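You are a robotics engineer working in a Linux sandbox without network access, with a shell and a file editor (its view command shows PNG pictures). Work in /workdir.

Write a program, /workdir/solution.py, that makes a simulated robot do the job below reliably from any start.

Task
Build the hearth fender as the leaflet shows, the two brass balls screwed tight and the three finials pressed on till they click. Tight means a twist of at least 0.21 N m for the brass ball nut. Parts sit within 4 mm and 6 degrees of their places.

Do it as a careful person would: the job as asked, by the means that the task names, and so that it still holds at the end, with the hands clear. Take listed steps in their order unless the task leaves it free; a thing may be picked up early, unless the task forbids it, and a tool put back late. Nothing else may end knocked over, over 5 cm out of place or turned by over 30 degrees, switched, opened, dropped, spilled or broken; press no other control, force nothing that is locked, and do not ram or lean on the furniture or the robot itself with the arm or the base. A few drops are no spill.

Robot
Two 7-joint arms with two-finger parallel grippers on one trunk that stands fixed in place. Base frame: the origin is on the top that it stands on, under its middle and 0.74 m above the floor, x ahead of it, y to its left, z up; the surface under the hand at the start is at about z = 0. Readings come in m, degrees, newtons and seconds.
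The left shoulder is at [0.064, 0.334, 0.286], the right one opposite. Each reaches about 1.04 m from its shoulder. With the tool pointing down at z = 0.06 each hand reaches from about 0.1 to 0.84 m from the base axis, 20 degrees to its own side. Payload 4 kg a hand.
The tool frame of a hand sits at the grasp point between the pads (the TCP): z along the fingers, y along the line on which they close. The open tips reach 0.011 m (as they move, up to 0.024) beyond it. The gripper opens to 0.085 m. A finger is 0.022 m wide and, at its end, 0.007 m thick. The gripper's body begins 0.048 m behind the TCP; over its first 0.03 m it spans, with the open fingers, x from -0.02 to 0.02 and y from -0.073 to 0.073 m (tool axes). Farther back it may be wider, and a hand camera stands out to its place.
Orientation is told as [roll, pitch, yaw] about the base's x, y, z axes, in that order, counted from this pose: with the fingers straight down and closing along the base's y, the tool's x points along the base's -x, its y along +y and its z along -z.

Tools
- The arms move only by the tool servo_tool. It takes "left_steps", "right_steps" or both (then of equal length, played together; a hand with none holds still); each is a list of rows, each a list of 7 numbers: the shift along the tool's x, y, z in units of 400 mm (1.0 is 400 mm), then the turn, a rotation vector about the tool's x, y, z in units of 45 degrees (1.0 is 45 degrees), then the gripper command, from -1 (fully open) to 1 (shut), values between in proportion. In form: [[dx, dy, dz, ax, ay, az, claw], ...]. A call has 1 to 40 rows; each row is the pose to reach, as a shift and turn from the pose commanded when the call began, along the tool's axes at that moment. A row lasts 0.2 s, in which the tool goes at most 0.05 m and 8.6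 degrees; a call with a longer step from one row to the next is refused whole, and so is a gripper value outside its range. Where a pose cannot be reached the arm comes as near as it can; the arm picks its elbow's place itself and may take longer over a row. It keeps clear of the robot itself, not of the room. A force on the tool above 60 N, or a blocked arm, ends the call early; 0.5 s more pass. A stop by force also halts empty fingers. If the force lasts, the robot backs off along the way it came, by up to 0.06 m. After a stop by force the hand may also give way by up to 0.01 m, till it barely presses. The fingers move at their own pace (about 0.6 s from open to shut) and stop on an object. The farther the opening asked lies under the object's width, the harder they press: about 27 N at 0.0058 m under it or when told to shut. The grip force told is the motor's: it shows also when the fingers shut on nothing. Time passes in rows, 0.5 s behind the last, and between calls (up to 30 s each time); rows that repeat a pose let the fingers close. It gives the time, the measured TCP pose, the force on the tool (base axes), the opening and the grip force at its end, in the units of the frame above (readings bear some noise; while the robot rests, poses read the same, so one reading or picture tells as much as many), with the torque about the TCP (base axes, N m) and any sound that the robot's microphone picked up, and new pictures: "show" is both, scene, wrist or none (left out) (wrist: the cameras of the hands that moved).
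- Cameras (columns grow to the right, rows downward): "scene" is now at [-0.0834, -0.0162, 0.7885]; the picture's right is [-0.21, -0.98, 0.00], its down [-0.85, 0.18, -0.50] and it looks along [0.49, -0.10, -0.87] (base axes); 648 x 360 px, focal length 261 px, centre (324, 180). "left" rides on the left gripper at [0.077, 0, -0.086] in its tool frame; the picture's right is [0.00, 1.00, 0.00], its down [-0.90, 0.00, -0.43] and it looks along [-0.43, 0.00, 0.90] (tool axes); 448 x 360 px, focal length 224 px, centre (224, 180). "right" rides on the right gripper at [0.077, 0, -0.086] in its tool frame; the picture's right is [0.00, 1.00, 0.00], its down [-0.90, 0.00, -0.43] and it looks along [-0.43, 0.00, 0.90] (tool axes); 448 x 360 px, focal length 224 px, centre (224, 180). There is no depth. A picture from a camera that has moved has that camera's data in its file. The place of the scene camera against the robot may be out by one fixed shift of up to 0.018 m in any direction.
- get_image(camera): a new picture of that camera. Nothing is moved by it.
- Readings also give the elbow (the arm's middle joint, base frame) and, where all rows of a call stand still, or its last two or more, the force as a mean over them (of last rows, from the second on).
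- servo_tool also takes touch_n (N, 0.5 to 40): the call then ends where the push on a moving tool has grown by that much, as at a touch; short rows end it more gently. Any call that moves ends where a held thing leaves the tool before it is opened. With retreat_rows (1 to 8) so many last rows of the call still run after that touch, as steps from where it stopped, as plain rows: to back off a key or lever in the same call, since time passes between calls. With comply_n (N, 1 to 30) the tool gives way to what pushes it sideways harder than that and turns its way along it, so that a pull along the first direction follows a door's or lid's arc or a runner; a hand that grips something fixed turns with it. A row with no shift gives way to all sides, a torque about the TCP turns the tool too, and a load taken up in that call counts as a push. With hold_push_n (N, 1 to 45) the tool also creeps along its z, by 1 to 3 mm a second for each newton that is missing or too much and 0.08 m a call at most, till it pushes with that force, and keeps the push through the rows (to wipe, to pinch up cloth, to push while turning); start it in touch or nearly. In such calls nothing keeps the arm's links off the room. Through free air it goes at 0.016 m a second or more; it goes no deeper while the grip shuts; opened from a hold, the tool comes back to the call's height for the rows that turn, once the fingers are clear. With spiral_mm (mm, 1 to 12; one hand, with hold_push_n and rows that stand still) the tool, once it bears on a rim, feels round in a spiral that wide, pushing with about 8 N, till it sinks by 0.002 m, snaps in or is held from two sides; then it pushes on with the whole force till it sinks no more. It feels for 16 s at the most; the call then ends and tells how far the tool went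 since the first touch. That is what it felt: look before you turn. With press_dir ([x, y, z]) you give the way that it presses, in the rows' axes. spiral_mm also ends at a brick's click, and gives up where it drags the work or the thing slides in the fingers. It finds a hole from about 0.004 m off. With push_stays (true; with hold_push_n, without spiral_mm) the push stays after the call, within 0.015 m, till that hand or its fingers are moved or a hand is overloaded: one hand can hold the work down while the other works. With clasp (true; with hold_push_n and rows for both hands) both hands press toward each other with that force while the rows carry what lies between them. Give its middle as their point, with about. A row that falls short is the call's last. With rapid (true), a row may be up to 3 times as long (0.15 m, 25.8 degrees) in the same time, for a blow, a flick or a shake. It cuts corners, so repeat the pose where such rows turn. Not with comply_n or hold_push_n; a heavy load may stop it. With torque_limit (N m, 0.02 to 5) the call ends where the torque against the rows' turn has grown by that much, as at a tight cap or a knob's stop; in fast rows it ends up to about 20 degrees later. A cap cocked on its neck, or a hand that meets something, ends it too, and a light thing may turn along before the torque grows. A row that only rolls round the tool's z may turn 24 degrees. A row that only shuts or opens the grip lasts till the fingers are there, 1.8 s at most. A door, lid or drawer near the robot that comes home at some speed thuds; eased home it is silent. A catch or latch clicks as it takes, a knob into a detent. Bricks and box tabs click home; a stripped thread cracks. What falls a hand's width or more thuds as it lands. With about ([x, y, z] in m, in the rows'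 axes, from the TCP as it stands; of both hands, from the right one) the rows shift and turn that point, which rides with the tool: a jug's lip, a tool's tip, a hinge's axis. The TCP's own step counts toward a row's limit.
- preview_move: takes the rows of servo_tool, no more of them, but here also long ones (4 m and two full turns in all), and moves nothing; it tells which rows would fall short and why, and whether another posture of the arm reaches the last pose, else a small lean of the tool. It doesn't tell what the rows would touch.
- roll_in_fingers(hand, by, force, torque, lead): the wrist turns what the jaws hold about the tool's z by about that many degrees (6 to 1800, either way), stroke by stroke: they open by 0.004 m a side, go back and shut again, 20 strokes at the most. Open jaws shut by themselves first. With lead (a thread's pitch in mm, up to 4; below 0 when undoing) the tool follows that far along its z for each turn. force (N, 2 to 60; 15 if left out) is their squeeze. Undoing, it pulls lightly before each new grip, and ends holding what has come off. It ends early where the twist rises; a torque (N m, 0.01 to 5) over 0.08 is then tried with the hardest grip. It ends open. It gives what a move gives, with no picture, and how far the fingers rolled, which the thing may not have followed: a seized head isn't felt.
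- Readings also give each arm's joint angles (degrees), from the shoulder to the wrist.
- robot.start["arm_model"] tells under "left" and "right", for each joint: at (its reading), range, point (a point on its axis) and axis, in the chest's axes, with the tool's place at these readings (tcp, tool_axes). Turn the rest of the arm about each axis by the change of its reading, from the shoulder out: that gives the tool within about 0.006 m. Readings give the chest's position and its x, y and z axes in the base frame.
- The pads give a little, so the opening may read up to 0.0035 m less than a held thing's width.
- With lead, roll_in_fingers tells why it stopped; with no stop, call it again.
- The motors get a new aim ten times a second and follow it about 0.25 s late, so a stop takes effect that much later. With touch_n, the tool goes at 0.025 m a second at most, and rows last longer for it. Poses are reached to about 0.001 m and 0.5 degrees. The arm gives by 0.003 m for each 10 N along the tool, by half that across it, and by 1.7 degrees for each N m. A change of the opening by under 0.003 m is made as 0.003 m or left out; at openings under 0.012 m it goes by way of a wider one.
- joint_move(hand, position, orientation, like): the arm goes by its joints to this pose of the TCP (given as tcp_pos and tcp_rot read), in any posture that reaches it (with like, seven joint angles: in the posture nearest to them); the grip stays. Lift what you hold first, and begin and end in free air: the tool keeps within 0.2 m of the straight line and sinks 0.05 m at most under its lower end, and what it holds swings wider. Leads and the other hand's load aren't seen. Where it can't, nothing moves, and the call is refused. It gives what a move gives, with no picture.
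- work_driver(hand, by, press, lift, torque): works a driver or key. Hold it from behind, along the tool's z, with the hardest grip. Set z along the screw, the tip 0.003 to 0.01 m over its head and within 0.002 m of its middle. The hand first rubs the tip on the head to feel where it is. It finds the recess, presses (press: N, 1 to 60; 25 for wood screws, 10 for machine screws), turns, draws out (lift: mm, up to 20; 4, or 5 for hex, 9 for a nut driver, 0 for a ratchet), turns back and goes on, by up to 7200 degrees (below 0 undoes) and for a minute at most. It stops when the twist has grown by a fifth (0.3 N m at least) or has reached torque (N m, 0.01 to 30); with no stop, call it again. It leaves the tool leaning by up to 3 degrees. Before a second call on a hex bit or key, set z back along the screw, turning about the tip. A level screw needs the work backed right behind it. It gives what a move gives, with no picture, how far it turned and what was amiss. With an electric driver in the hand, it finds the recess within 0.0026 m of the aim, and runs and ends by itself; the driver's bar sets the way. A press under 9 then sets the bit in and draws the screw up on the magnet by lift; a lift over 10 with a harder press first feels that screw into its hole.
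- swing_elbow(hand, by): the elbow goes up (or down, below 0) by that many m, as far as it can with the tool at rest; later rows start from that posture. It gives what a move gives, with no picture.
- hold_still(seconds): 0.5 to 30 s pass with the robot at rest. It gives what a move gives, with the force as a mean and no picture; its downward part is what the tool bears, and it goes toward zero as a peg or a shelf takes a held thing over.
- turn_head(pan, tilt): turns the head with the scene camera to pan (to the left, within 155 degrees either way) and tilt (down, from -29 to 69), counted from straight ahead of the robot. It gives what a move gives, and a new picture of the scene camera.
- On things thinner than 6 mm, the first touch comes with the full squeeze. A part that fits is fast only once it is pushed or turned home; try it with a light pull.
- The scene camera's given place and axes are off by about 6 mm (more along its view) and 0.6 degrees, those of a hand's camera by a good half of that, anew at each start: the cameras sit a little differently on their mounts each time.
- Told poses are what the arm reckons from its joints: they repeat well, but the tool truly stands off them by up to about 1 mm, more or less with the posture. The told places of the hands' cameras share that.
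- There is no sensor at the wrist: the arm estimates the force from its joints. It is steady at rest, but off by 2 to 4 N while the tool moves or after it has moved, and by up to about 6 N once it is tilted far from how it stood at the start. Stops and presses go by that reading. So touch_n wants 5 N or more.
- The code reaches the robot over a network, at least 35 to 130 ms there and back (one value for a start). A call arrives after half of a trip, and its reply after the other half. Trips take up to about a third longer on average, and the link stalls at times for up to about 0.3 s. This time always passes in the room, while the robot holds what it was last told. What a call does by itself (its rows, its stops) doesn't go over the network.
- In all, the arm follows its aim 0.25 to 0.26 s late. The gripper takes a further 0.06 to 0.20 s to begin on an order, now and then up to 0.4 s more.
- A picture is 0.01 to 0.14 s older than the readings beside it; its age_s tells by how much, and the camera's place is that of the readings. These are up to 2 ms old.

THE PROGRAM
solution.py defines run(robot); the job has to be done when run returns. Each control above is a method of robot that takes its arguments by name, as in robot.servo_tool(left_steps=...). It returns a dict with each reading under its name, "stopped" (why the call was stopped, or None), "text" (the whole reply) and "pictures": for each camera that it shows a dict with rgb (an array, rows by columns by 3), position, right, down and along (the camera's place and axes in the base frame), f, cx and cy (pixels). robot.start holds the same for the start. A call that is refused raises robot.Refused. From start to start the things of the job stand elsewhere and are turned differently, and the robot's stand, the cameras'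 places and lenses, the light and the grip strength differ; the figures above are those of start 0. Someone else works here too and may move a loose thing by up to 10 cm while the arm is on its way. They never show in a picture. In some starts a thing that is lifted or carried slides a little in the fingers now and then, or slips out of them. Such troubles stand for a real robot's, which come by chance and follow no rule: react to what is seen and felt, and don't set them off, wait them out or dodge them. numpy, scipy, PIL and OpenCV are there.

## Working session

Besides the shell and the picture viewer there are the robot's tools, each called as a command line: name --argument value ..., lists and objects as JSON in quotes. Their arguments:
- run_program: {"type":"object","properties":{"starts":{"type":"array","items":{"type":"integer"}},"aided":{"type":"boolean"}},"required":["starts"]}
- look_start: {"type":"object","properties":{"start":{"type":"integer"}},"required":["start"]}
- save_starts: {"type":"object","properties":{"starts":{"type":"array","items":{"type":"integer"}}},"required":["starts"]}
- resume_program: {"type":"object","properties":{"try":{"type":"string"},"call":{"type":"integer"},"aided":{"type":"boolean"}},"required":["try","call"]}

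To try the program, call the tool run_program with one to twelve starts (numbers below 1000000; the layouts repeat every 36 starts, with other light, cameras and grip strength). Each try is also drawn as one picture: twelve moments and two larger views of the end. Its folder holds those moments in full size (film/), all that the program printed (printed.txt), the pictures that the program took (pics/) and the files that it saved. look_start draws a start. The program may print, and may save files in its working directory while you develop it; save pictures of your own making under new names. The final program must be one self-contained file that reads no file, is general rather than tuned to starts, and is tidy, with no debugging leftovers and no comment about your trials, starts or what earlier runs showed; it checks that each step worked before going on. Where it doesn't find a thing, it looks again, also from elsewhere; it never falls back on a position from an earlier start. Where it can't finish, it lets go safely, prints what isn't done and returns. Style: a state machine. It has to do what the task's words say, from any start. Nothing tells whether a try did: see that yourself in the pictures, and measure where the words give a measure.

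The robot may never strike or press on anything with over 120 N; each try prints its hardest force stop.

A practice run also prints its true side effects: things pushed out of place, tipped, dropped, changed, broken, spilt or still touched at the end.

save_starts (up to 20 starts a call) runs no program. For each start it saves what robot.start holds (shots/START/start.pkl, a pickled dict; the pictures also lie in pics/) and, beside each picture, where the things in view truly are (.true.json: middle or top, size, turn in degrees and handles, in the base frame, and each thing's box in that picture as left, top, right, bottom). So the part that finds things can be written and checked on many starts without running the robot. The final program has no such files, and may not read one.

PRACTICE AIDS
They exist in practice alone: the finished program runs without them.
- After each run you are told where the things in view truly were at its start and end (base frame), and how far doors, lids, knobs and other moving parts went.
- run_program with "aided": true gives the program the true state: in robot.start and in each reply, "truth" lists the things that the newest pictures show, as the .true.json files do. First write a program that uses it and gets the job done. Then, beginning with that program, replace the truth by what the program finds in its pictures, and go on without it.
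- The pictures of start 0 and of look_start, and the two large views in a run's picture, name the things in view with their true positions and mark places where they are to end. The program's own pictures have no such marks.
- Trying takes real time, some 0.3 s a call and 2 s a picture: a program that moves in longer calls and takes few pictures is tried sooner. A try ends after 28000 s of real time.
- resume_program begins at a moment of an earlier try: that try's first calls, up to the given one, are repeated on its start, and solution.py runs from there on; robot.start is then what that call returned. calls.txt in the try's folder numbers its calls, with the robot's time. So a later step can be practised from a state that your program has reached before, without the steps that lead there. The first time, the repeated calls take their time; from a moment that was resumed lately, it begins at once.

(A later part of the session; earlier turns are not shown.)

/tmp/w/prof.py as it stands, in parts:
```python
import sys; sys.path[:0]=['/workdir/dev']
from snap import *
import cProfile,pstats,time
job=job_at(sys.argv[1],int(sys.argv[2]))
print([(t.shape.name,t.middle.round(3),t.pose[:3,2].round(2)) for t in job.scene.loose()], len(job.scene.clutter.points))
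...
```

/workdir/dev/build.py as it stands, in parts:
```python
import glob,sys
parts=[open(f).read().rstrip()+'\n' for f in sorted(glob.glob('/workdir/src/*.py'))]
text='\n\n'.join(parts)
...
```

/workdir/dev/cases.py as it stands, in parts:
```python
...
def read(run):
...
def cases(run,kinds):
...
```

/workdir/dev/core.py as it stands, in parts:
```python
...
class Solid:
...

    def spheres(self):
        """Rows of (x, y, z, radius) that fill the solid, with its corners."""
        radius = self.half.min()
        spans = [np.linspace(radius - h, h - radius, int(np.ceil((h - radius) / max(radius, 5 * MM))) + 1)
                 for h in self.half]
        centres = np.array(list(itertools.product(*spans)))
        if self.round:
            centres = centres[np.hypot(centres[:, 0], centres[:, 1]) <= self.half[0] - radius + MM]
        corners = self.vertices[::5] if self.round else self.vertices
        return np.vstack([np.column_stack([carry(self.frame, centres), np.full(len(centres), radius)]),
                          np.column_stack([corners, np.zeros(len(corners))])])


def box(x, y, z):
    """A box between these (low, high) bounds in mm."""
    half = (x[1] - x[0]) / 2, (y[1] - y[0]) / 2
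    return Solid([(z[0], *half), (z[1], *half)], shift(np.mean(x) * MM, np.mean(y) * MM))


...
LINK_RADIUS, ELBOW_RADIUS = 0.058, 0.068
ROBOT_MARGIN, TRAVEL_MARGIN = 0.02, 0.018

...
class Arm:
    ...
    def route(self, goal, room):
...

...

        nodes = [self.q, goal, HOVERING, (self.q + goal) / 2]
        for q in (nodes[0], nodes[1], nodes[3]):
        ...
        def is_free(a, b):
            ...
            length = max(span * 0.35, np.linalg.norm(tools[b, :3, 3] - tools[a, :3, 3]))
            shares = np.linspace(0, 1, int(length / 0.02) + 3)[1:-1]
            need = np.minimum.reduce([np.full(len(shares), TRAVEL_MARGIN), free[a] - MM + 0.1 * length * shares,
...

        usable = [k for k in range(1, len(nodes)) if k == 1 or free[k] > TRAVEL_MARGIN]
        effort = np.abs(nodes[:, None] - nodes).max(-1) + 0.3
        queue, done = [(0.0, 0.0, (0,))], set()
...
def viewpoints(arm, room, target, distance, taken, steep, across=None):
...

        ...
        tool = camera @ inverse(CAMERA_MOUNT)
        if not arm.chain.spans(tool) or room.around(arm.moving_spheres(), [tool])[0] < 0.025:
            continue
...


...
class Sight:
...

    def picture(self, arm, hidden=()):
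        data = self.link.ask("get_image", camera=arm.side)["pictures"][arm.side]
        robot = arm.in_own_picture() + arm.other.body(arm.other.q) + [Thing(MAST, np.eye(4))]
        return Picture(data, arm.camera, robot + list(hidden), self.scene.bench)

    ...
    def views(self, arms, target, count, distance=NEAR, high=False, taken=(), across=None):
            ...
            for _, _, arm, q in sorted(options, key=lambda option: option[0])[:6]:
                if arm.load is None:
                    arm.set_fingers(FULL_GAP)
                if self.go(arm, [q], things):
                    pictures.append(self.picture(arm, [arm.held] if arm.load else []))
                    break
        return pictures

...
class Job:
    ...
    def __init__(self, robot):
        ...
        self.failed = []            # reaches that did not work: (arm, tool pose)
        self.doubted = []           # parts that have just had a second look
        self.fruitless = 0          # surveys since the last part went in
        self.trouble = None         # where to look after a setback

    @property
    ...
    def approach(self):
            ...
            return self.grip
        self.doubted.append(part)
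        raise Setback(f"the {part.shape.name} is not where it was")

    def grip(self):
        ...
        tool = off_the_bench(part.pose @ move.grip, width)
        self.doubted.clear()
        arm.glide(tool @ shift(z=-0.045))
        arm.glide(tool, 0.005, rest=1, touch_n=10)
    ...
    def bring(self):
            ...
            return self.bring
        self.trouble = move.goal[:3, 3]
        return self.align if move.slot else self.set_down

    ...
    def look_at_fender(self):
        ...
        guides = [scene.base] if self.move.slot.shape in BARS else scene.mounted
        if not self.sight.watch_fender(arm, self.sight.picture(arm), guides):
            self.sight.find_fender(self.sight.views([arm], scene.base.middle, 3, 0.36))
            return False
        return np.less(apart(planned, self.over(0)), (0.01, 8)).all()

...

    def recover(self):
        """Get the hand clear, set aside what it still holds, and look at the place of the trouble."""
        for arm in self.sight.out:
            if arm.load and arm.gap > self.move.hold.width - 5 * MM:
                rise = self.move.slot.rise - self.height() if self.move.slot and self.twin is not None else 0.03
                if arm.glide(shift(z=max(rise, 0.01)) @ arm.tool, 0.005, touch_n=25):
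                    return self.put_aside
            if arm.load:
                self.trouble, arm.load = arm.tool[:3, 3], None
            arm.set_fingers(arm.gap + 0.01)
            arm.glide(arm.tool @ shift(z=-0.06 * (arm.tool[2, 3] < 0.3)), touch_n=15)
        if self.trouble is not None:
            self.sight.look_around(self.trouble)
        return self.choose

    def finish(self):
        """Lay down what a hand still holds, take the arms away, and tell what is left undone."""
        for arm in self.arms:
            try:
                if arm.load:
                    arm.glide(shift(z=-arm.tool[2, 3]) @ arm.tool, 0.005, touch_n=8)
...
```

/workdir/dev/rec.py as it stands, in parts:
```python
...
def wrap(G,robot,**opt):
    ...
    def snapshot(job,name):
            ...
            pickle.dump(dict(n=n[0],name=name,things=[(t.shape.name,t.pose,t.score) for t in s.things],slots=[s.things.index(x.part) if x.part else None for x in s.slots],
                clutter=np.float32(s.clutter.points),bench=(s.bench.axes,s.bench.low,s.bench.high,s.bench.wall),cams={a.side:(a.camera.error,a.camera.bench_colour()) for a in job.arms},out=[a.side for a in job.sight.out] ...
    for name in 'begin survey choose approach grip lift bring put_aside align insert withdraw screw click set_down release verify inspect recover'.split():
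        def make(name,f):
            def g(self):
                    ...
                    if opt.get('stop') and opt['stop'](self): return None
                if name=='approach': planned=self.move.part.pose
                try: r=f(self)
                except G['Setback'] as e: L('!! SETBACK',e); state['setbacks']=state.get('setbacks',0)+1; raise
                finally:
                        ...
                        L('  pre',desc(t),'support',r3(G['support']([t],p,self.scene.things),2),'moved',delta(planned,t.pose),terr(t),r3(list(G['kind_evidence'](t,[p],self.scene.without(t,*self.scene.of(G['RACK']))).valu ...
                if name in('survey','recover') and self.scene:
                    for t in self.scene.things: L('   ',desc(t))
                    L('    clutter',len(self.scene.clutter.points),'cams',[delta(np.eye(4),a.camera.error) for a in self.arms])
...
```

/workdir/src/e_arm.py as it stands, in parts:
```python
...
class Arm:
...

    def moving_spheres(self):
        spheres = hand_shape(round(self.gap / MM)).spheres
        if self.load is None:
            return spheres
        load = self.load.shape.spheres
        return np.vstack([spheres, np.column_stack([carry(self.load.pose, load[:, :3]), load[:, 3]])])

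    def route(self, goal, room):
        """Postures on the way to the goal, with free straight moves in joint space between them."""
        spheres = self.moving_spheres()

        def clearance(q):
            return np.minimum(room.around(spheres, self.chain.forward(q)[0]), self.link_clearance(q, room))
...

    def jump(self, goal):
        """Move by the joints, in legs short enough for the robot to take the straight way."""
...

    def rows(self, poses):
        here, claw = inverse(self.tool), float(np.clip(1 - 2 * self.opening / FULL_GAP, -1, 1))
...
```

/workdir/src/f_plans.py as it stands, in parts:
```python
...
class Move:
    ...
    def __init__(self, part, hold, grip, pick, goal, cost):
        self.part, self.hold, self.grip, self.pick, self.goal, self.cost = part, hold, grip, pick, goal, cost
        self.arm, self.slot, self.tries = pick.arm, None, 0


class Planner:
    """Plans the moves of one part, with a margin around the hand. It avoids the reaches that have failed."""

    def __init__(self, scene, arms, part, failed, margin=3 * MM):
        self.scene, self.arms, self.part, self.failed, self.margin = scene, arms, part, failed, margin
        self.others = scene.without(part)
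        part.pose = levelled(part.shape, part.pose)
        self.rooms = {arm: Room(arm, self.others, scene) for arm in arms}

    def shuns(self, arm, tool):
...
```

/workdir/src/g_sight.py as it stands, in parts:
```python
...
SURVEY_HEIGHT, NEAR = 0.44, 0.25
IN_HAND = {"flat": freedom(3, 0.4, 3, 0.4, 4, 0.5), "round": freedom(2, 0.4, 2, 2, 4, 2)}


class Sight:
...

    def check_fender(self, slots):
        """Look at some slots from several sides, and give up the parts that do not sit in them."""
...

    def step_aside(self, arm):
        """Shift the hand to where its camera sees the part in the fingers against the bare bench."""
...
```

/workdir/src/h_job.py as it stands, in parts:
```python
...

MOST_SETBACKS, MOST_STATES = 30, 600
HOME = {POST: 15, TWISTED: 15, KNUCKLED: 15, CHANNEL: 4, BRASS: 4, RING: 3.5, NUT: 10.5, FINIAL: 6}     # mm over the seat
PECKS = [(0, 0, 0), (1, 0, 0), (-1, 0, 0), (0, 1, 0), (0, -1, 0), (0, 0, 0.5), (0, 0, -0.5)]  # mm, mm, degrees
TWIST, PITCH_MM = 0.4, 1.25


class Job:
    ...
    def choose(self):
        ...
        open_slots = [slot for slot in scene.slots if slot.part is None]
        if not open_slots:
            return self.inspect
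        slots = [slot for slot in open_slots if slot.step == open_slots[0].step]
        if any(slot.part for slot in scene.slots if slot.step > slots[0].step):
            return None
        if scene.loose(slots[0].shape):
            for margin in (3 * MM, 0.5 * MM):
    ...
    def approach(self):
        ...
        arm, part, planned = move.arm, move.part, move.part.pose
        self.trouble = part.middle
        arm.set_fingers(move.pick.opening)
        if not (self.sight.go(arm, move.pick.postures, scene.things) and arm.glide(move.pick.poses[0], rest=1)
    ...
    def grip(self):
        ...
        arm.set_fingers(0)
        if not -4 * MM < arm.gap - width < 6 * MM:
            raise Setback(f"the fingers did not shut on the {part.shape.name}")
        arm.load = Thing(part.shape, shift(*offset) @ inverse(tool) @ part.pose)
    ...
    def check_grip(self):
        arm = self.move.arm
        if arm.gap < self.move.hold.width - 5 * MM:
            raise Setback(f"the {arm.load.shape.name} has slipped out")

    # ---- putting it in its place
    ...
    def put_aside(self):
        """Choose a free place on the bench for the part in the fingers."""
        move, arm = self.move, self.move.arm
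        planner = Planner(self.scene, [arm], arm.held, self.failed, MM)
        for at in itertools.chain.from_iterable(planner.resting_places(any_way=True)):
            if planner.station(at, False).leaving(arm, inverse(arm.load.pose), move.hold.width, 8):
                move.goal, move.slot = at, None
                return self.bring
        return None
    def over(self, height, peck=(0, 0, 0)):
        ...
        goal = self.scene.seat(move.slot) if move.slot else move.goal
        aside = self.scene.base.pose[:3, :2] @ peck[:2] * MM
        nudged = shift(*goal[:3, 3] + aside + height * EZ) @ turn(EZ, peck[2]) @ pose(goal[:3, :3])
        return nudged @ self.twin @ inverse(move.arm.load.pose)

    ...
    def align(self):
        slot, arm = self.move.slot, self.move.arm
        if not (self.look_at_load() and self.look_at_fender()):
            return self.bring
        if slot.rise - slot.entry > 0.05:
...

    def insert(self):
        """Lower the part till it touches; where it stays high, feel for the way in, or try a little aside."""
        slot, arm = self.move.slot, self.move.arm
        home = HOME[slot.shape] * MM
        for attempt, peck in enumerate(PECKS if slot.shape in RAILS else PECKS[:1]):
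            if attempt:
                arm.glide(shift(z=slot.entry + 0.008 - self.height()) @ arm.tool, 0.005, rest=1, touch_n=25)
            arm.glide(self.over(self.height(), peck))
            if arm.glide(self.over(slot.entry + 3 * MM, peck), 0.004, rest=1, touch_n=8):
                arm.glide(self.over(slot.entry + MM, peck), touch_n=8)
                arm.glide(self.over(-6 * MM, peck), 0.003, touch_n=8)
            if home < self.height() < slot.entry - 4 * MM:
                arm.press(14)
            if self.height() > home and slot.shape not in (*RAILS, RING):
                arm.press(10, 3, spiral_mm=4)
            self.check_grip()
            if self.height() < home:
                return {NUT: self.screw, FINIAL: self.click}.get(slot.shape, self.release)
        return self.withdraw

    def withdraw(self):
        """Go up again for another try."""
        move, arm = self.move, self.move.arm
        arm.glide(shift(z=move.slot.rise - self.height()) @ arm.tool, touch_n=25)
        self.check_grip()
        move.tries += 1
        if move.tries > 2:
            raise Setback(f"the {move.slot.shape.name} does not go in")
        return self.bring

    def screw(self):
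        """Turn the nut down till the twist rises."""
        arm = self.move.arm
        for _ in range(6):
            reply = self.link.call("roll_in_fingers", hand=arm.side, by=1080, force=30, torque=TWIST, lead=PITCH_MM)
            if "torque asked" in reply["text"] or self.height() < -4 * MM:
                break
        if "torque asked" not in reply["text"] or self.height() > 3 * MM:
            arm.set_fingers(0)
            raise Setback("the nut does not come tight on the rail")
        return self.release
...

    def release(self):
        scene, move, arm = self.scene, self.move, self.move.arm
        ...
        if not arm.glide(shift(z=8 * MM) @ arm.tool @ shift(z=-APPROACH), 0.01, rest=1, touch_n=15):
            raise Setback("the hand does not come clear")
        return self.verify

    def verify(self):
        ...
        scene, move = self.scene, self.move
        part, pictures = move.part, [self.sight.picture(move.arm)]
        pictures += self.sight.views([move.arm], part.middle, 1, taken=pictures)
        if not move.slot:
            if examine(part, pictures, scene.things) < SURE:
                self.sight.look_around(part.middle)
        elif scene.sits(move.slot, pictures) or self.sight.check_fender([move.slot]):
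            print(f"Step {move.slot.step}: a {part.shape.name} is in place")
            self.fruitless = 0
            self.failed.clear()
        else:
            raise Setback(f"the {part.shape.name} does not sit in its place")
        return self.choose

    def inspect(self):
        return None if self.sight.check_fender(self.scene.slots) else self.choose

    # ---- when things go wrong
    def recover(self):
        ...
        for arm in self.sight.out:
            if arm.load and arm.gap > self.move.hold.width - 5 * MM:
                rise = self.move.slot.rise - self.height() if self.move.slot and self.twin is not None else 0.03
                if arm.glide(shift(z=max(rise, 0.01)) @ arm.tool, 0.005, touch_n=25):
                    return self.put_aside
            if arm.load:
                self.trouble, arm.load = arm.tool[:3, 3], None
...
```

```bash
cd /workdir && (timeout 500 python3 /tmp/w/prof.py 015_start2 -1 | cut -c1-200 | grep -v "^$" | head -22) & (cd /workdir; timeout 500 python3 /tmp/w/prof.py 015_start1 -1 | cut -c1-200 | grep -v "^$" | head -2;  timeout 500 python3 /tmp/w/prof.py 015_start11 -2 | cut -c1-200 | grep -v "^$" | head -2; timeout 500 python3 /tmp/w/prof.py 015_start3 -1 | cut -c1-200 | grep -v "^$" | head -2) ; wait
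```

```text
[('bud finial', array([ 0.168, -0.29 ,  0.012]), array([-0.21, -0.98,  0.02])), ('bud finial', array([ 0.463, -0.76 ,  0.012]), array([-0.67, -0.74,  0.02])), ('bud finial', array([ 0.563, -0.666,  0.
approach 0.9333513390000001 (np.float64(5.47848163422909), <core.Slot object at 0x7fcf763265f0>, array([ 0.38288424, -0.3234677 ,  0.198     ]))
Fri Dec 25 01:32:48 2026    /tmp/w/p
         503864 function calls (494503 primitive calls) in 0.938 seconds
   Ordered by: cumulative time
   List reduced from 244 to 18 due to restriction <18>
   ncalls  tottime  percall  cumtime  percall filename:lineno(function)
        1    0.000    0.000    0.938    0.938 {built-in method builtins.exec}
        1    0.000    0.000    0.938    0.938 <string>:1(<module>)
        1    0.000    0.000    0.938    0.938 /workdir/dev/core.py:2080(choose)
        2    0.000    0.000    0.938    0.469 /workdir/dev/core.py:2096(moves)
        1    0.000    0.000    0.938    0.938 {built-in method builtins.next}
 9848/487    0.003    0.000    0.920    0.002 {built-in method builtins.sorted}
        4    0.000    0.000    0.920    0.230 /workdir/dev/core.py:2110(<genexpr>)
        3    0.000    0.000    0.920    0.307 /workdir/dev/core.py:1750(direct)
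        3    0.001    0.000    0.919    0.306 /workdir/dev/core.py:1697(transfer)
      340    0.002    0.000    0.902    0.003 /workdir/dev/core.py:1616(reach)
      340    0.005    0.000    0.899    0.003 /workdir/dev/core.py:1622(solve)
        9    0.000    0.000    0.618    0.069 /workdir/dev/core.py:1644(leaving)
      345    0.004    0.000    0.599    0.002 /workdir/dev/core.py:1293(clearance)
      290    0.001    0.000    0.587    0.002 /workdir/dev/core.py:1302(around)
     1010    0.024    0.000    0.505    0.001 /workdir/dev/core.py:282(clearance)
[('bud finial', array([ 0.176, -0.19 ,  0.01 ]), array([-0.95, -0.17, -0.27])), ('bud finial', array([0.507, 0.071, 0.009]), array([ 0.03,  0.96, -0.28]))] 32836
approach 7.309646610000001 (np.float64(2.6325391002269116), None, array([ 0.175     , -0.0209968 ,  0.01170148]))
[('bud finial', array([ 0.175, -0.687,  0.012]), array([-0.25,  0.97,  0.02])), ('bud finial', array([ 0.426, -0.603,  0.012]), array([-0.98,  0.19,  0.02])), ('bud finial', array([0.451, 0.001, 0.021
approach 2.8130459209999996 (np.float64(0.729348607450895), <core.Slot object at 0x7fc1c58625f0>, array([ 0.34061845, -0.22703009,  0.198     ]))
[('bud finial', array([ 0.044, -0.208,  0.012]), array([-1.  ,  0.07,  0.02])), ('bud finial', array([ 0.345, -0.353,  0.012]), array([ 0.74, -0.67,  0.02]))] 41820
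approach 3.6759991630000006 (np.float64(3.8956238249286956), <core.Slot object at 0x7f942b7017e0>, array([0.3585475 , 0.12615054, 0.198     ]))
```

```bash
cd /workdir && python3 - <<'E'
import re
def sub(f,a,b):
    s=open(f).read(); assert s.count(a)==1,(f,a,s.count(a)); open(f,'w').write(s.replace(a,b))
J='src/h_job.py'
sub(J,'''MOST_SETBACKS, MOST_STATES = 30, 600
HOME = {POST: 15, TWISTED: 15, KNUCKLED: 15, CHANNEL: 4, BRASS: 4, RING: 3.5, NUT: 10.5, FINIAL: 6}     # mm over the seat
PECKS = [(0, 0, 0), (1, 0, 0), (-1, 0, 0), (0, 1, 0), (0, -1, 0), (0, 0, 0.5), (0, 0, -0.5)]  # mm, mm, degrees
TWIST, PITCH_MM = 0.4, 1.25
''','''MOST_SETBACKS, MOST_STATES = 30, 1000
RESTS_AT = {NUT: 7.5 * MM, FINIAL: 2 * MM}      # over its seat, before it is turned or pressed
# A part that has slid in the fingers seems to stay high; up to so many mm it can only be down all the same.
SLIDE = {POST: 22, TWISTED: 22, KNUCKLED: 22, CHANNEL: 12, BRASS: 9, RING: 16, NUT: 3.2, FINIAL: 4.5}
# Tries aside: steps across the line on which the fingers close and along it, and degrees of turn.
PECKS = np.array([(0, 0, 0), (1, 0, 0), (-1, 0, 0), (2, 0, 0), (-2, 0, 0), (0, 1, 0), (0, -1, 0),
                  (0, 0, 0.5), (0, 0, -0.5)])
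TWIST, PITCH_MM = 0.4, 1.25
''')
sub(J,'''        if not open_slots:
            return self.inspect
        slots = [slot for slot in open_slots if slot.step == open_slots[0].step]
        if any(slot.part for slot in scene.slots if slot.step > slots[0].step):
            return None
''','''        if not open_slots:
            return None
        slots = [slot for slot in open_slots if slot.step == open_slots[0].step]
''')
sub(J,'''        self.trouble = part.middle
        arm.set_fingers(move.pick.opening)''','''        self.trouble, self.put = part.middle, None
        arm.set_fingers(move.pick.opening)''')
sub(J,'''        if not -4 * MM < arm.gap - width < 6 * MM:
            raise''','''        if not move.is_held:
            raise''')
sub(J,'''        arm = self.move.arm
        if arm.gap < self.move.hold.width - 5 * MM:
            raise Setback(f"the {arm.load.shape.name} has slipped out")
''','''        if not self.move.is_held:
            raise Setback(f"the {self.move.part.shape.name} has slipped out")
''')
sub(J,'''        """Choose a free place on the bench for the part in the fingers."""
        move, arm = self.move, self.move.arm
        planner = Planner(self.scene, [arm], arm.held, self.failed, MM)
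        for at in itertools.chain.from_iterable(planner.resting_places(any_way=True)):
            if planner.station(at, False).leaving(arm, inverse(arm.load.pose), move.hold.width, 8):
                move.goal, move.slot = at, None
''','''        """Choose a free place for the part in the fingers; best it stands or lies there as it did before."""
        move, arm = self.move, self.move.arm
        planner = Planner(self.scene, [arm], arm.held, self.failed, MM)
        places = itertools.chain.from_iterable(planner.resting_places(any_way=True))
        for at in sorted(places, key=lambda at: abs(at[2, 2] - move.part.pose[2, 2]) > 0.5):
            if planner.station(at, False).leaving(arm, inverse(arm.load.pose), move.hold.width, 8):
                move.goal, move.slot, move.tries = at, None, 0
''')
sub(J,'''        aside = self.scene.base.pose[:3, :2] @ peck[:2] * MM
        nudged = shift(*goal[:3, 3] + aside + height * EZ) @ turn(EZ, peck[2]) @ pose(goal[:3, :3])
''','''        closing = unit(self.put.poses[1][:3, 1] * (1, 1, 0))
        aside = (peck[0] * np.cross(closing, EZ) + peck[1] * closing) * (1 if move.part.shape in RAILS else 3) * MM
        nudged = shift(*goal[:3, 3] + aside + height * EZ) @ turn(EZ, peck[2]) @ pose(goal[:3, :3])
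''')
s=open(J).read()
a=s.index('    def insert(self):'); b=s.index('    def release(self):')
s=s[:a]+'''    def insert(self):
        """Lower the part till it touches; where it stays high, feel for the way in, or try a little aside."""
        move, arm, shape = self.move, self.move.arm, self.move.part.shape
        rest, most = RESTS_AT.get(shape, 0), RESTS_AT.get(shape, 0) + SLIDE[shape] * MM
        for attempt, peck in enumerate(PECKS[:3 if shape in ROUND else 7 if shape in BARS else None]):
            if attempt:
                arm.glide(shift(z=max(move.entry - self.height(), 0) + 6 * MM) @ arm.tool, 0.005, rest=1, touch_n=15)
            arm.glide(self.over(self.height(), peck))
            if arm.glide(self.over(min(self.height(), move.entry + 3 * MM), peck), 0.004, rest=1, touch_n=8):
                if arm.glide(self.over(move.entry + MM, peck), touch_n=8):
                    arm.glide(self.over(rest - 9 * MM, peck), 0.003, touch_n=8)
            if rest + 3 * MM < self.height() < move.entry - 4 * MM:
                arm.press(14)
            if self.height() > most and shape in RESTS_AT:
                arm.press(10, 3, spiral_mm=4)
            self.check_grip()
            if rest - 7 * MM < self.height() < most:
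                return {NUT: self.screw, FINIAL: self.click}.get(shape, self.release)
        return self.withdraw

    def rise(self):
        """Take the part straight up, clear of its goal. Tells whether it came free."""
        arm = self.move.arm
        way = self.put.poses[0][2, 3] - arm.tool[2, 3] if self.put else 0.03
        return way < 0.01 or arm.glide(shift(z=way) @ arm.tool, 0.005, touch_n=15)

    def withdraw(self):
        """Go up again, and look anew for another try."""
        move, arm = self.move, self.move.arm
        came_free = self.rise()
        self.check_grip()
        move.tries += 1
        if move.tries > 1 or not came_free:
            self.failed.append((arm, self.put.poses[1]))
            raise Setback(f"the {move.part.shape.name} does not go in")
        if move.slot:
            self.sight.find_fender(self.sight.views([arm], self.scene.base.middle, 2, 0.36))
        return self.bring

    def roll(self, degrees):
        """Turn the nut in the fingers. Tells whether the twist has risen to what is asked."""
        reply = self.link.call("roll_in_fingers", hand=self.move.arm.side, by=degrees, force=30, torque=TWIST,
                               lead=float(np.copysign(PITCH_MM, degrees)))
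        return "torque asked" in reply["text"]

    def screw(self):
        """Turn the nut down till it is tight on the rail."""
        start = self.height()
        for _ in range(8):
            if self.roll(1080):
                return self.release if self.height() < max(3 * MM, start - 5.5 * MM) else self.unscrew
            if self.height() < start - 13 * MM:
                break
        return self.unscrew

    def unscrew(self):
        """Take off a nut that has seized on its way, or has not taken the thread."""
        for _ in range(5):
            self.roll(-1080)
            if self.move.is_held:
                break
        self.move.arm.set_fingers(0)
        self.move.tries += 1
        return self.withdraw

    def click(self):
        """Press the finial on, harder and harder till it clicks."""
        for force in (18, 26, 34, 42):
            self.move.arm.press(force, 6)
            if "snap" in self.link.sounds or "click" in self.link.sounds:
                return self.release
        is_fast = not self.move.arm.glide(shift(z=0.012) @ self.move.arm.tool, 0.001, touch_n=8)
        return self.release if is_fast else self.withdraw

    def set_down(self):
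        if not self.look_at_load():
            return self.bring
        if self.move.entry:
            return self.insert
        self.move.arm.glide(self.over(-0.5 * MM), 0.004, rest=1, touch_n=7)
        self.check_grip()
        return self.release

'''+s[b:]
open(J,'w').write(s)
sub(J,'''        slot, arm = self.move.slot, self.move.arm
        if not (self.look_at_load() and self.look_at_fender()):''','''        slot, arm = self.move.slot, self.move.arm
        self.link.sounds = ""
        if not (self.look_at_load() and self.look_at_fender()):''')
sub(J,'''        elif scene.sits(move.slot, pictures) or self.sight.check_fender([move.slot]):''','''        elif scene.sits(move.slot, pictures) or self.sight.check_slot(move.slot):''')
sub(J,'''        part, pictures = move.part, [self.sight.picture(move.arm)]
        pictures += self.sight.views([move.arm], part.middle, 1, taken=pictures)
        if not move.slot:
            if examine(part, pictures, scene.things) < SURE:
                self.sight.look_around(part.middle)
        elif scene.sits(move.slot, pictures) or self.sight.check_slot(move.slot):
            print(f"Step {move.slot.step}: a {part.shape.name} is in place")
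            self.fruitless = 0
            self.failed.clear()
        else:
            raise Setback(f"the {part.shape.name} does not sit in its place")
        return self.choose

    def inspect(self):
        return None if self.sight.check_fender(self.scene.slots) else self.choose
''','''        part, pictures = move.part, [self.sight.picture(move.arm)]
        pictures += self.sight.views([move.arm], part.middle, 1, taken=pictures)
        if not move.slot:
            if examine(part, pictures, scene.things) < SURE:
                self.sight.look_around(part.middle)
            return self.choose
        if not (scene.sits(move.slot, pictures) or self.sight.check_slot(move.slot)):
            raise Setback(f"the {part.shape.name} does not sit in its place")
        return self.count

    def count(self):
        print(f"Step {self.move.slot.step}: a {self.move.part.shape.name} is in place")
        self.fruitless = 0
        self.failed.clear()
        return self.choose
''')
sub(J,'''            raise Setback("the hand does not come clear")
        return self.verify
''','''            raise Setback("the hand does not come clear")
        return self.count if move.slot and move.slot.shape in RESTS_AT else self.verify
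''')
sub(J,'''            if arm.load and arm.gap > self.move.hold.width - 5 * MM:
                rise = self.move.slot.rise - self.height() if self.move.slot and self.twin is not None else 0.03
                if arm.glide(shift(z=max(rise, 0.01)) @ arm.tool, 0.005, touch_n=25):
                    return self.put_aside
''','''            if arm.load and self.move.is_held and self.rise():
                return self.put_aside
''')
P='src/f_plans.py'
sub(P,'''        self.arm, self.slot, self.tries = pick.arm, None, 0
''','''        self.arm, self.slot, self.tries = pick.arm, None, 0

    @property
    def is_held(self):
        return -5 * MM < self.arm.gap - self.hold.width < 6 * MM

    @property
    def entry(self):
        """So high over its goal the part meets what it goes into or onto."""
        in_rack = self.part.shape in BARS and self.goal[2, 2] > 0.9
        return self.slot.entry if self.slot else (RACK_TOP - RACK_FLOOR) * in_rack
''')
G='src/g_sight.py'
s=open(G).read(); a=s.index('    def check_fender(self'); b=s.index('    def step_aside')
s=s[:a]+'''    def check_slot(self, slot):
        """Look at a slot from several sides, and give up its part if that does not sit in it."""
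        scene, part = self.scene, slot.part
        pictures = self.views(self.arms, part.middle, 3)
        if pictures:
            self.find_fender(pictures)
        if not pictures or scene.sits(slot, pictures):
            return True
        slot.part = None
        if examine(part, pictures, scene.things) < SURE / 2:
            scene.things.remove(part)
        return False

'''+s[b:]
s=s.replace('IN_HAND = {"flat": freedom(3, 0.4, 3, 0.4, 4, 0.5), "round": freedom(2, 0.4, 2, 2, 4, 2)}\n','')
open(G,'w').write(s)
A='src/e_arm.py'
s=open(A).read(); a=s.index('    def jump(self'); b=s.index('    def rows(self')
s=s[:a]+'''    def jump(self, goal, halvings=4):
        """Move by the joints, in legs short enough for the robot to take the straight way."""
        span = np.degrees(np.abs(goal - self.q))
        if span.max() < 0.3:
            return True
        if span[:6].max() < 75:
            tool = self.chain.forward(goal[None])[0][0]
            angles = Rotation.from_matrix(tool[:3, :3] @ TOOL_DOWN).as_euler("xyz", degrees=True)
            with contextlib.suppress(self.link.refused):
                reply = self.link.call("joint_move", hand=self.side, position=tool[:3, 3].tolist(),
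                                       orientation=angles.tolist(), like=np.degrees(goal).tolist())
                if reply["stopped"]:
                    raise Setback(f"the {self.side} arm was stopped on its way: {reply['stopped']}")
                return apart(self.tool, tool)[0] < 0.01
        return (halvings > 0 and span.max() > 15
                and self.jump((self.q + goal) / 2, halvings - 1) and self.jump(goal, halvings - 1))

'''+s[b:]
open(A,'w').write(s)
sub(A,'''        load = self.load.shape.spheres
        return np.vstack([spheres, np.column_stack([carry(self.load.pose, load[:, :3]), load[:, 3]])])
''','''        load = self.load.shape.spheres
        return np.vstack([spheres, np.column_stack([carry(self.load.pose, load[:, :3]), load[:, 3] + slack])])
''')
sub(A,'''    def moving_spheres(self):
''','''    def moving_spheres(self, slack=0.0):
        """Hand and load as spheres; the load's are wider by slack, for it may slide."""
''')
sub(A,'''        spheres = self.moving_spheres()

''','''        spheres = self.moving_spheres(0.012)

''')
E
head -30 src/a_geometry.py
```

```text
"""Builds the hearth fender of the leaflet with two arms.

The program is a state machine (class Job). It finds the parts by fitting models of them to its
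pictures, plans its grips and paths against these models, and checks each step by feel and sight.
All lengths are in metres, all poses are 4 x 4 matrices in the base frame.
"""
import functools
import heapq
import itertools

import cv2
import numpy as np
from scipy import ndimage
from scipy.spatial import cKDTree
from scipy.spatial.transform import Rotation

MM = 0.001
EX, EY, EZ = np.eye(3)


class Setback(Exception):
    """A step did not work as planned; the state machine looks again and repeats it."""


# ----------------------------------------------------------------------------- poses

def unit(v):
    v = np.asarray(v, float)
    return v / np.maximum(np.linalg.norm(v, axis=-1, keepdims=True), 1e-12)
```

```bash
cd /workdir && cat > dev/ed.py <<'E'
def sub(f,a,b):
    f='/workdir/src/'+f+'.py' if '/' not in f else f
    s=open(f).read(); assert s.count(a)==1,(f,a[:60],s.count(a)); open(f,'w').write(s.replace(a,b))
def between(f,a,b,new):
    f='/workdir/src/'+f+'.py' if '/' not in f else f
    s=open(f).read(); i=s.index(a); j=s.index(b,i+1) if b else len(s); open(f,'w').write(s[:i]+new+s[j:])
E
python3 - <<'E'
import sys; sys.path.insert(0,'/workdir/dev')
from ed import *
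sub('a_geometry','import functools\nimport heapq\nimport itertools\n','import contextlib\nimport functools\nimport heapq\nimport itertools\nimport warnings\n')
sub('a_geometry','MM = 0.001\n','warnings.filterwarnings("ignore", "Gimbal lock")\n\nMM = 0.001\n')
between('e_arm','    def moving_spheres(self','        nodes = [self.q, goal','''    def spheres(self):
        """The hand and its load, each as spheres in the tool frame."""
        groups = [hand_shape(round(self.gap / MM)).spheres]
        if self.load:
            load = self.load.shape.spheres
            groups.append(np.column_stack([carry(self.load.pose, load[:, :3]), load[:, 3]]))
        return groups

    def route(self, goal, room):
        """Postures on the way to the goal, with free straight moves in joint space between them."""
        groups = self.spheres()
        margins = np.array([TRAVEL_MARGIN, TRAVEL_MARGIN, LOAD_MARGIN][:1 + len(groups)])

        def clearance(q):
            poses = self.chain.forward(q)[0]
            return np.column_stack([self.link_clearance(q, room), *(room.around(group, poses) for group in groups)])

''')
between('e_arm','            shares = np.linspace(0, 1, int(length','        effort = ','''            shares = np.linspace(0, 1, int(length / 0.02) + 3)[1:-1, None]
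            need = np.minimum(free[a] + 0.1 * length * shares, free[b] + 0.1 * length * (1 - shares))
            need, way = np.minimum(need - MM, margins), nodes[a] + shares * (nodes[b] - nodes[a])
            return all((clearance(way[k::3]) >= need[k::3]).all() for k in range(min(3, len(way))))

        usable = [k for k in range(1, len(nodes)) if k == 1 or (free[k] > margins).all()]
''')
sub('e_arm','ROBOT_MARGIN, TRAVEL_MARGIN = 0.02, 0.018','ROBOT_MARGIN, TRAVEL_MARGIN, LOAD_MARGIN = 0.02, 0.018, 0.028')
sub('g_sight','arm.moving_spheres()','np.vstack(arm.spheres())')
sub('f_plans','room.around(arm.moving_spheres(), [tool])','room.around(arm.spheres()[0], [tool])')
sub('g_sight','''                if arm.load is None:
                    arm.set_fingers(FULL_GAP)
                if self.go(arm, [q], things):
                    pictures.append(self.picture(arm, [arm.held] if arm.load else []))
''','''                arm.set_fingers(FULL_GAP)
                if self.go(arm, [q], things):
                    pictures.append(self.picture(arm))
''')
sub('g_sight','def picture(self, arm, hidden=()):','def picture(self, arm):')
sub('g_sight','robot + list(hidden), ','robot, ')
J='h_job'
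sub(J,'''        self.doubted = []           # parts that have just had a second look
''','''        self.doubted = set()        # things that have just had a second look
        self.suspects = []          # places where something has gone wrong
''')
sub(J,'''        self.trouble = None         # where to look after a setback
''','')
sub(J,'''        self.trouble, self.put = part.middle, None
''','''        self.put = None
''')
sub(J,'''        self.doubted.append(part)
        raise Setback(f"the {part.shape.name} is not where it was")
''','''        self.doubted.add(part)
        raise Setback(f"the {part.shape.name} is not where it was")
''')
sub(J,'''        self.doubted.clear()
        arm.glide(tool @''','''        self.doubted.discard(part)
        arm.glide(tool @''')
sub(J,'''        self.trouble = move.goal[:3, 3]
''','')
sub(J,'''        if not self.sight.watch_fender(arm, self.sight.picture(arm), guides):
            self.sight.find_fender(self.sight.views([arm], scene.base.middle, 3, 0.36))
            return False
''','''        if not self.sight.watch_fender(arm, self.sight.picture(arm), guides) and scene.base not in self.doubted:
            self.doubted.add(scene.base)
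            raise Setback("the fender is not where it was")
''')
sub(J,'''        if move.slot:
            self.sight.find_fender(self.sight.views([arm], self.scene.base.middle, 2, 0.36))
        return self.bring
''','''        return self.bring
''')
sub(J,'(1 if move.part.shape in RAILS else 3)','(1 if move.part.shape in (*RAILS, RING) else 3)')
sub(J,'''        reply = self.link.call("roll_in_fingers", hand=self.move.arm.side, by=degrees, force=30, torque=TWIST,
                               lead=float(np.copysign(PITCH_MM, degrees)))
''','''        torque, lead = (TWIST, PITCH_MM) if degrees > 0 else (1.5 * TWIST, -PITCH_MM)
        reply = self.link.call("roll_in_fingers", hand=self.move.arm.side, by=degrees, force=30, torque=torque, lead=lead)
''')
sub(J,'''                self.sight.look_around(part.middle)
            return self.choose
''','''                self.suspects.append(part.middle)
            return self.look_again
''')
sub(J,'''        self.fruitless = 0
        self.failed.clear()
''','''        self.fruitless = 0
        self.failed.clear()
        self.doubted.clear()
''')
between(J,'    def recover(self):','    def finish(self):','''    def recover(self):
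        """Get the hand clear, and have it set aside what it still holds."""
        for arm in self.sight.out:
            place = arm.tool[:3, 3]
            self.suspects = [p for p in self.suspects if np.hypot(*(p - place)[:2]) > 0.1] + [place]
            if arm.load and self.move.is_held and self.rise():
                return self.put_aside
            arm.load = None
            arm.set_fingers(arm.gap + 0.01)
            if place[2] < 0.3:
                arm.glide(arm.tool @ shift(z=-0.06), touch_n=15)
        return self.look_again

    def look_again(self):
        """Bring the scene up to date where something has gone wrong."""
        while self.suspects:
            self.sight.look_around(self.suspects.pop())
        return self.choose

''')
sub('/workdir/dev/rec.py',"bench=(s.bench.axes,s.bench.low,s.bench.high,s.bench.wall),","bench=(s.bench.axes,s.bench.low,s.bench.high,len(s.bench.walls)),")
sub('/workdir/dev/rec.py',"withdraw screw click set_down release verify inspect recover'","withdraw screw unscrew click set_down release verify recover look_again'")
sub('/workdir/dev/rec.py',"if name in('survey','recover') and","if (name=='survey' or name=='look_again' and looked) and")
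sub('/workdir/dev/rec.py',"                if name=='approach': planned=self.move.part.pose\n","                if name=='approach': planned=self.move.part.pose\n                looked=bool(self.suspects)\n")
sub('/workdir/dev/rec.py',"for t in self.scene.things: L('   ',desc(t))","for t in self.scene.without(*self.scene.mounted): L('   ',desc(t))")
E
grep -h "^  fender" runs/015*/log.txt | awk '{print $2,$3,$4}' | tr -d '[],' | sort -k2 -n | head -12; grep -n "moving_spheres\|trouble\|check_fender" src/*.py
```

```text
True 0.0 0.0
True 0.0 0.0
True 0.0 0.0
True 0.0 0.0
True 0.0 0.0
True 0.0 0.0
True 0.0 0.0
True 0.0 0.0
True 0.0 0.0
True 0.0 0.0
True 0.0 0.0
True 0.0 0.0
```

```bash
cd /workdir && python3 - <<'E'
import re,glob,collections,numpy as np
H=collections.defaultdict(list); S=collections.defaultdict(list); P=collections.defaultdict(list)
for d in sorted(glob.glob('/workdir/runs/015*')):
    sh=None
    for l in open(d+'/log.txt'):
        m=re.match(r'  move (\w+ \w+)',l)
        if m: sh=m[1]
        m=re.match(r'  fender (\w+) \[(\S+), (\S+)\]',l)
        if m: H[sh].append((float(m[2]),float(m[3])))
        m=re.match(r'  sits \d+ (\w+) (\[\[.*\]\])',l)
        if m: a=np.array(eval(m[2])); S[sh].append(round(float((a[:,0]@a[:,1]-10)/a[:,1].sum()),2))
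        m=re.match(r'  pre .* support \[(\S+), (\S+)\]',l)
        if m: P[sh].append(float(m[1]))
for k,v in H.items(): print(k,len(v),'few',sum(x[1]<60 for x in v),'low',sorted(x for x in v if x[1]>=60)[:4],'| sits',sorted(S[k])[:4],'| pre',sorted(P[k])[:4])
E
```

```text
collared post 44 few 8 low [(0.59, 290.0), (0.61, 295.0), (0.63, 303.0), (0.63, 316.0)] | sits [0.32, 0.38, 0.39, 0.42] | pre [0.39, 0.55, 0.56, 0.66]
knuckled bar 14 few 3 low [(0.56, 449.0), (0.58, 65.0), (0.66, 301.0), (0.68, 157.0)] | sits [0.44, 0.55, 0.56, 0.57] | pre [0.69, 0.7, 0.73, 0.73]
twisted bar 34 few 0 low [(0.64, 98.0), (0.64, 235.0), (0.67, 346.0), (0.67, 362.0)] | sits [0.43, 0.48, 0.48, 0.5] | pre [0.59, 0.64, 0.64, 0.66]
channel rail 7 few 7 low [] | sits [0.56, 0.58, 0.66, 0.67] | pre [0.7, 0.79, 0.79, 0.79]
forged ring 28 few 0 low [(0.6, 653.0), (0.6, 719.0), (0.61, 559.0), (0.61, 671.0)] | sits [0.39, 0.41, 0.42, 0.45] | pre [0.71, 0.72, 0.73, 0.74]
brass rail 7 few 7 low [] | sits [0.63, 0.69, 0.76, 0.77] | pre [0.79, 0.83, 0.85, 0.86]
brass ball 15 few 0 low [(0.47, 595.0), (0.53, 1434.0), (0.56, 1149.0), (0.59, 1427.0)] | sits [0.23, 0.26, 0.28, 0.3] | pre [0.42, 0.53, 0.54, 0.55]
bud finial 6 few 0 low [(0.46, 1617.0), (0.51, 1695.0), (0.53, 1574.0), (0.64, 358.0)] | sits [0.39, 0.49, 0.55] | pre [0.24, 0.34, 0.63, 0.68]
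```

```bash
cd /workdir && python3 dev/build.py && cat > /tmp/w/sits.py <<'E'
import sys; sys.path[:0]=['/workdir/dev']
from cases import *
out=[]
for run in sys.argv[2:]:
  for c in cases('015_start'+run,['sits']):
    R=c['R']
    for k,e,col in zip(('left','right'),c['errors'],c['colours']): R.cams[k].error=e; R.cams[k].bench_colour=lambda col=col:col
    P=[R.pic(n) for n in c['pics']]
    sc=Scene(R.bench); sc.things=c['T']
    for s,i in zip(sc.slots,c['slots']): s.part=None if i is None else sc.things[i]
    slot=sc.slots[c['slot']]
    if slot.shape in (NUT,FINIAL): continue
    def meas(slot):
        trial=Thing(slot.shape,sc.seat(slot)); others=sc.without(slot.part); mid=trial.middle
        adjust([trial],P,freedom(2,2,2,3,3,4 if slot.shape is RING else 1),2.5*MM,others)
        w,n=np.transpose([support([trial],p,others) for p in P])
        ag=agreement(trial,P,others); lk=likeness(trial,P,others)
        return (w@n-10)/(n.sum()+1),ag[0],ag[1],lk[0],lk[1],np.linalg.norm(trial.middle-mid)*1000
    out.append((slot.shape.name,'there',run,c['n'],*meas(slot)))
    for s in sc.slots:
        if s.part is None and s.step in(slot.step,slot.step+1) and s.shape not in (NUT,FINIAL) and np.linalg.norm(s.at[:3,3]-slot.at[:3,3])<0.13: out.append((s.shape.name,'empty',run,c['n'],*meas(s)))
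pickle.dump(out,open(sys.argv[1],'wb'))
E
(python3 /tmp/w/sits.py /tmp/w/s1.pkl 0 1 2 3 & python3 /tmp/w/sits.py /tmp/w/s2.pkl 7 10 11 8; wait); cat > /tmp/w/s3.py <<'E'
import pickle,numpy as np,collections
o=pickle.load(open('/tmp/w/s1.pkl','rb'))+pickle.load(open('/tmp/w/s2.pkl','rb')); D=collections.defaultdict(list)
for x in o: D[x[:2]].append(x[4:])
for k in sorted(D):
    a=np.array(D[k]); print(k,len(a),*['%s %.2f/%.2f/%.2f'%(n,*np.percentile(a[:,j],(0,50,100))) for j,n in enumerate('sup agr seen fill spilt off'.split())])
E
python3 /tmp/w/s3.py
```

```text
('brass rail', 'empty') 30 sup 0.28/0.40/0.51 agr 0.00/0.00/0.06 seen 0.99/1.29/2.63 fill 0.00/0.00/0.08 spilt 0.00/0.00/0.11 off 0.70/2.55/6.02
('brass rail', 'there') 7 sup 0.78/0.82/0.87 agr 0.65/0.95/0.97 seen 1.47/1.52/1.70 fill 0.84/0.93/0.98 spilt 0.00/0.02/0.12 off 0.35/0.83/2.02
('channel rail', 'empty') 7 sup 0.21/0.34/0.41 agr 0.17/0.20/0.35 seen 0.76/0.83/1.20 fill 0.00/0.01/0.03 spilt 0.01/0.02/0.07 off 0.68/2.58/4.89
('channel rail', 'there') 7 sup 0.62/0.73/0.80 agr 0.76/0.94/0.95 seen 0.62/0.88/1.07 fill 0.91/0.98/0.99 spilt 0.00/0.01/0.06 off 0.31/0.80/1.56
('collared post', 'there') 16 sup 0.38/0.66/0.70 agr 0.52/0.94/0.97 seen 0.88/1.07/1.41 fill 0.67/0.92/0.98 spilt 0.00/0.02/0.18 off 0.38/1.38/2.57
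('forged ring', 'empty') 66 sup 0.19/0.39/0.59 agr 0.13/0.36/0.72 seen 0.16/0.48/0.97 fill 0.00/0.00/0.47 spilt 0.00/0.02/0.39 off 0.04/1.80/6.57
('forged ring', 'there') 30 sup 0.49/0.69/0.77 agr 0.70/0.91/0.95 seen 0.34/0.49/1.00 fill 0.61/0.96/0.97 spilt 0.00/0.00/0.25 off 0.46/1.32/4.20
('knuckled bar', 'empty') 18 sup 0.18/0.28/0.36 agr 0.08/0.21/0.42 seen 0.58/0.97/1.30 fill 0.00/0.00/0.08 spilt 0.00/0.01/0.03 off 0.36/1.55/2.73
('knuckled bar', 'there') 7 sup 0.58/0.67/0.70 agr 0.89/0.94/0.95 seen 0.81/0.95/1.27 fill 0.70/0.87/0.97 spilt 0.00/0.00/0.03 off 0.24/1.47/2.87
('twisted bar', 'empty') 38 sup 0.18/0.28/0.43 agr 0.05/0.22/0.45 seen 0.39/0.88/1.42 fill 0.00/0.00/0.17 spilt 0.00/0.01/0.09 off 0.24/1.47/5.55
('twisted bar', 'there') 16 sup 0.55/0.65/0.70 agr 0.81/0.92/0.95 seen 0.66/0.79/1.01 fill 0.72/0.90/0.98 spilt 0.00/0.00/0.07 off 0.83/1.66/3.13
```

```bash
cd /workdir && cat > /tmp/w/kind.py <<'E'
import sys; sys.path[:0]=['/workdir/dev']
from cases import *
for run in sys.argv[1:]:
  o=[]
  for c in cases('015_start'+run,['sits']):
    if c['slot']>4: break
    R=c['R']
    for k,e,col in zip(('left','right'),c['errors'],c['colours']): R.cams[k].error=e; R.cams[k].bench_colour=lambda col=col:col
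    P=[R.pic(n) for n in c['pics']]
    sc=Scene(R.bench); sc.things=c['T']
    for s,i in zip(sc.slots,c['slots']): s.part=None if i is None else sc.things[i]
    slot=sc.slots[c['slot']]
    trial=Thing(slot.shape,sc.seat(slot)); others=sc.without(slot.part)
    adjust([trial],P,freedom(2,2,2,3,3,1),2.5*MM,others)
    ev=kind_evidence(trial,P,others); o.append('%s %+.3f'%(slot.shape.name[:4],ev[slot.shape]-max(v for k,v in ev.items() if k is not slot.shape)))
  print(run,*o)
E
(python3 /tmp/w/kind.py 0 1 2 3 & python3 /tmp/w/kind.py 7 10 11 8; wait)
```

```text
0 coll +0.171 coll +0.052 knuc +0.091 twis +0.003 twis +0.058
1 coll +0.059 coll +0.086 knuc +0.135 twis +0.042 twis +0.073
2 coll +0.044 coll +0.084 knuc +0.045 twis +0.045 twis +0.045
3 coll +0.070 coll +0.087 knuc +0.071 twis +0.041 twis +0.104
7 coll +0.069 coll +0.091 knuc +0.099 twis +0.035 twis +0.124
10 coll +0.076 coll +0.062 knuc +0.035 twis +0.046 twis +0.065
11 coll +0.052 coll +0.047 knuc +0.030 twis +0.043 twis +0.002
8 coll +0.072 coll +0.035 twis -0.037 twis +0.013
```

```bash
cd /workdir && cat > /tmp/w/fen.py <<'E'
import sys; sys.path[:0]=['/workdir/dev']
from cases import *
import collections
D=collections.defaultdict(list)
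for run in sys.argv[1:]:
  for c in cases('015_start'+run,['fender']):
    R=c['R']; k=c['side']; R.cams[k].error=c['error']; R.cams[k].bench_colour=lambda col=c['colour']:col
    p=R.pic(c['n']); T=c['T']; base=[t for t in T if t.shape is BASE][0]; held=Thing(SH[c['load'][0]],c['tool']@c['load'][1])
    s=pixel_sums(base,p,[t for t in T if t is not base]+[held])
    D[held.shape.name].append((round(float(s[0]/(s[1]+1)),2),int(s[1])))
for k,v in D.items(): print(k,len(v),'few',sum(x[1]<150 for x in v),sorted(x for x in v if x[1]>=150)[:5])
E
(python3 /tmp/w/fen.py 0 1 2 3 & python3 /tmp/w/fen.py 7 10 11 8; wait)
```

```text
collared post 16 few 0 [(0.96, 1124), (0.96, 1162), (0.96, 1896), (0.96, 8806), (0.97, 1891)]
knuckled bar 8 few 2 [(0.69, 24584), (0.96, 1422), (0.98, 20886), (0.99, 2339), (0.99, 5529)]
twisted bar 16 few 0 [(0.97, 1602), (0.99, 1525), (0.99, 1587), (0.99, 1605), (0.99, 1631)]
channel rail 4 few 0 [(0.96, 759), (0.98, 1644), (0.99, 1455), (1.0, 1625)]
forged ring 16 few 0 [(0.91, 906), (0.93, 1388), (0.95, 898), (0.95, 963), (0.97, 691)]
brass rail 4 few 0 [(0.96, 957), (0.96, 1042), (0.98, 1010), (0.98, 1015)]
brass ball nut 9 few 0 [(0.89, 1214), (0.92, 2963), (0.93, 2065), (0.94, 2419), (0.95, 2937)]
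bud finial 3 few 3 []
collared post 22 few 0 [(0.95, 281), (0.96, 1823), (0.97, 530), (0.97, 789), (0.97, 1152)]
knuckled bar 6 few 1 [(0.95, 23403), (0.97, 3034), (0.99, 3175), (0.99, 7659), (0.99, 8286)]
twisted bar 18 few 0 [(0.98, 319), (0.98, 1532), (0.99, 1543), (0.99, 1602), (0.99, 1828)]
channel rail 3 few 0 [(0.97, 1431), (0.98, 1635), (1.0, 1472)]
forged ring 12 few 0 [(0.94, 992), (0.96, 1197), (0.97, 1014), (0.98, 905), (0.98, 989)]
brass rail 3 few 0 [(0.94, 1016), (0.97, 1022), (0.98, 1005)]
brass ball nut 6 few 0 [(0.92, 2868), (0.96, 4053), (0.97, 3280), (0.98, 2452), (0.99, 1123)]
bud finial 3 few 1 [(0.97, 1455), (0.98, 3840)]
```

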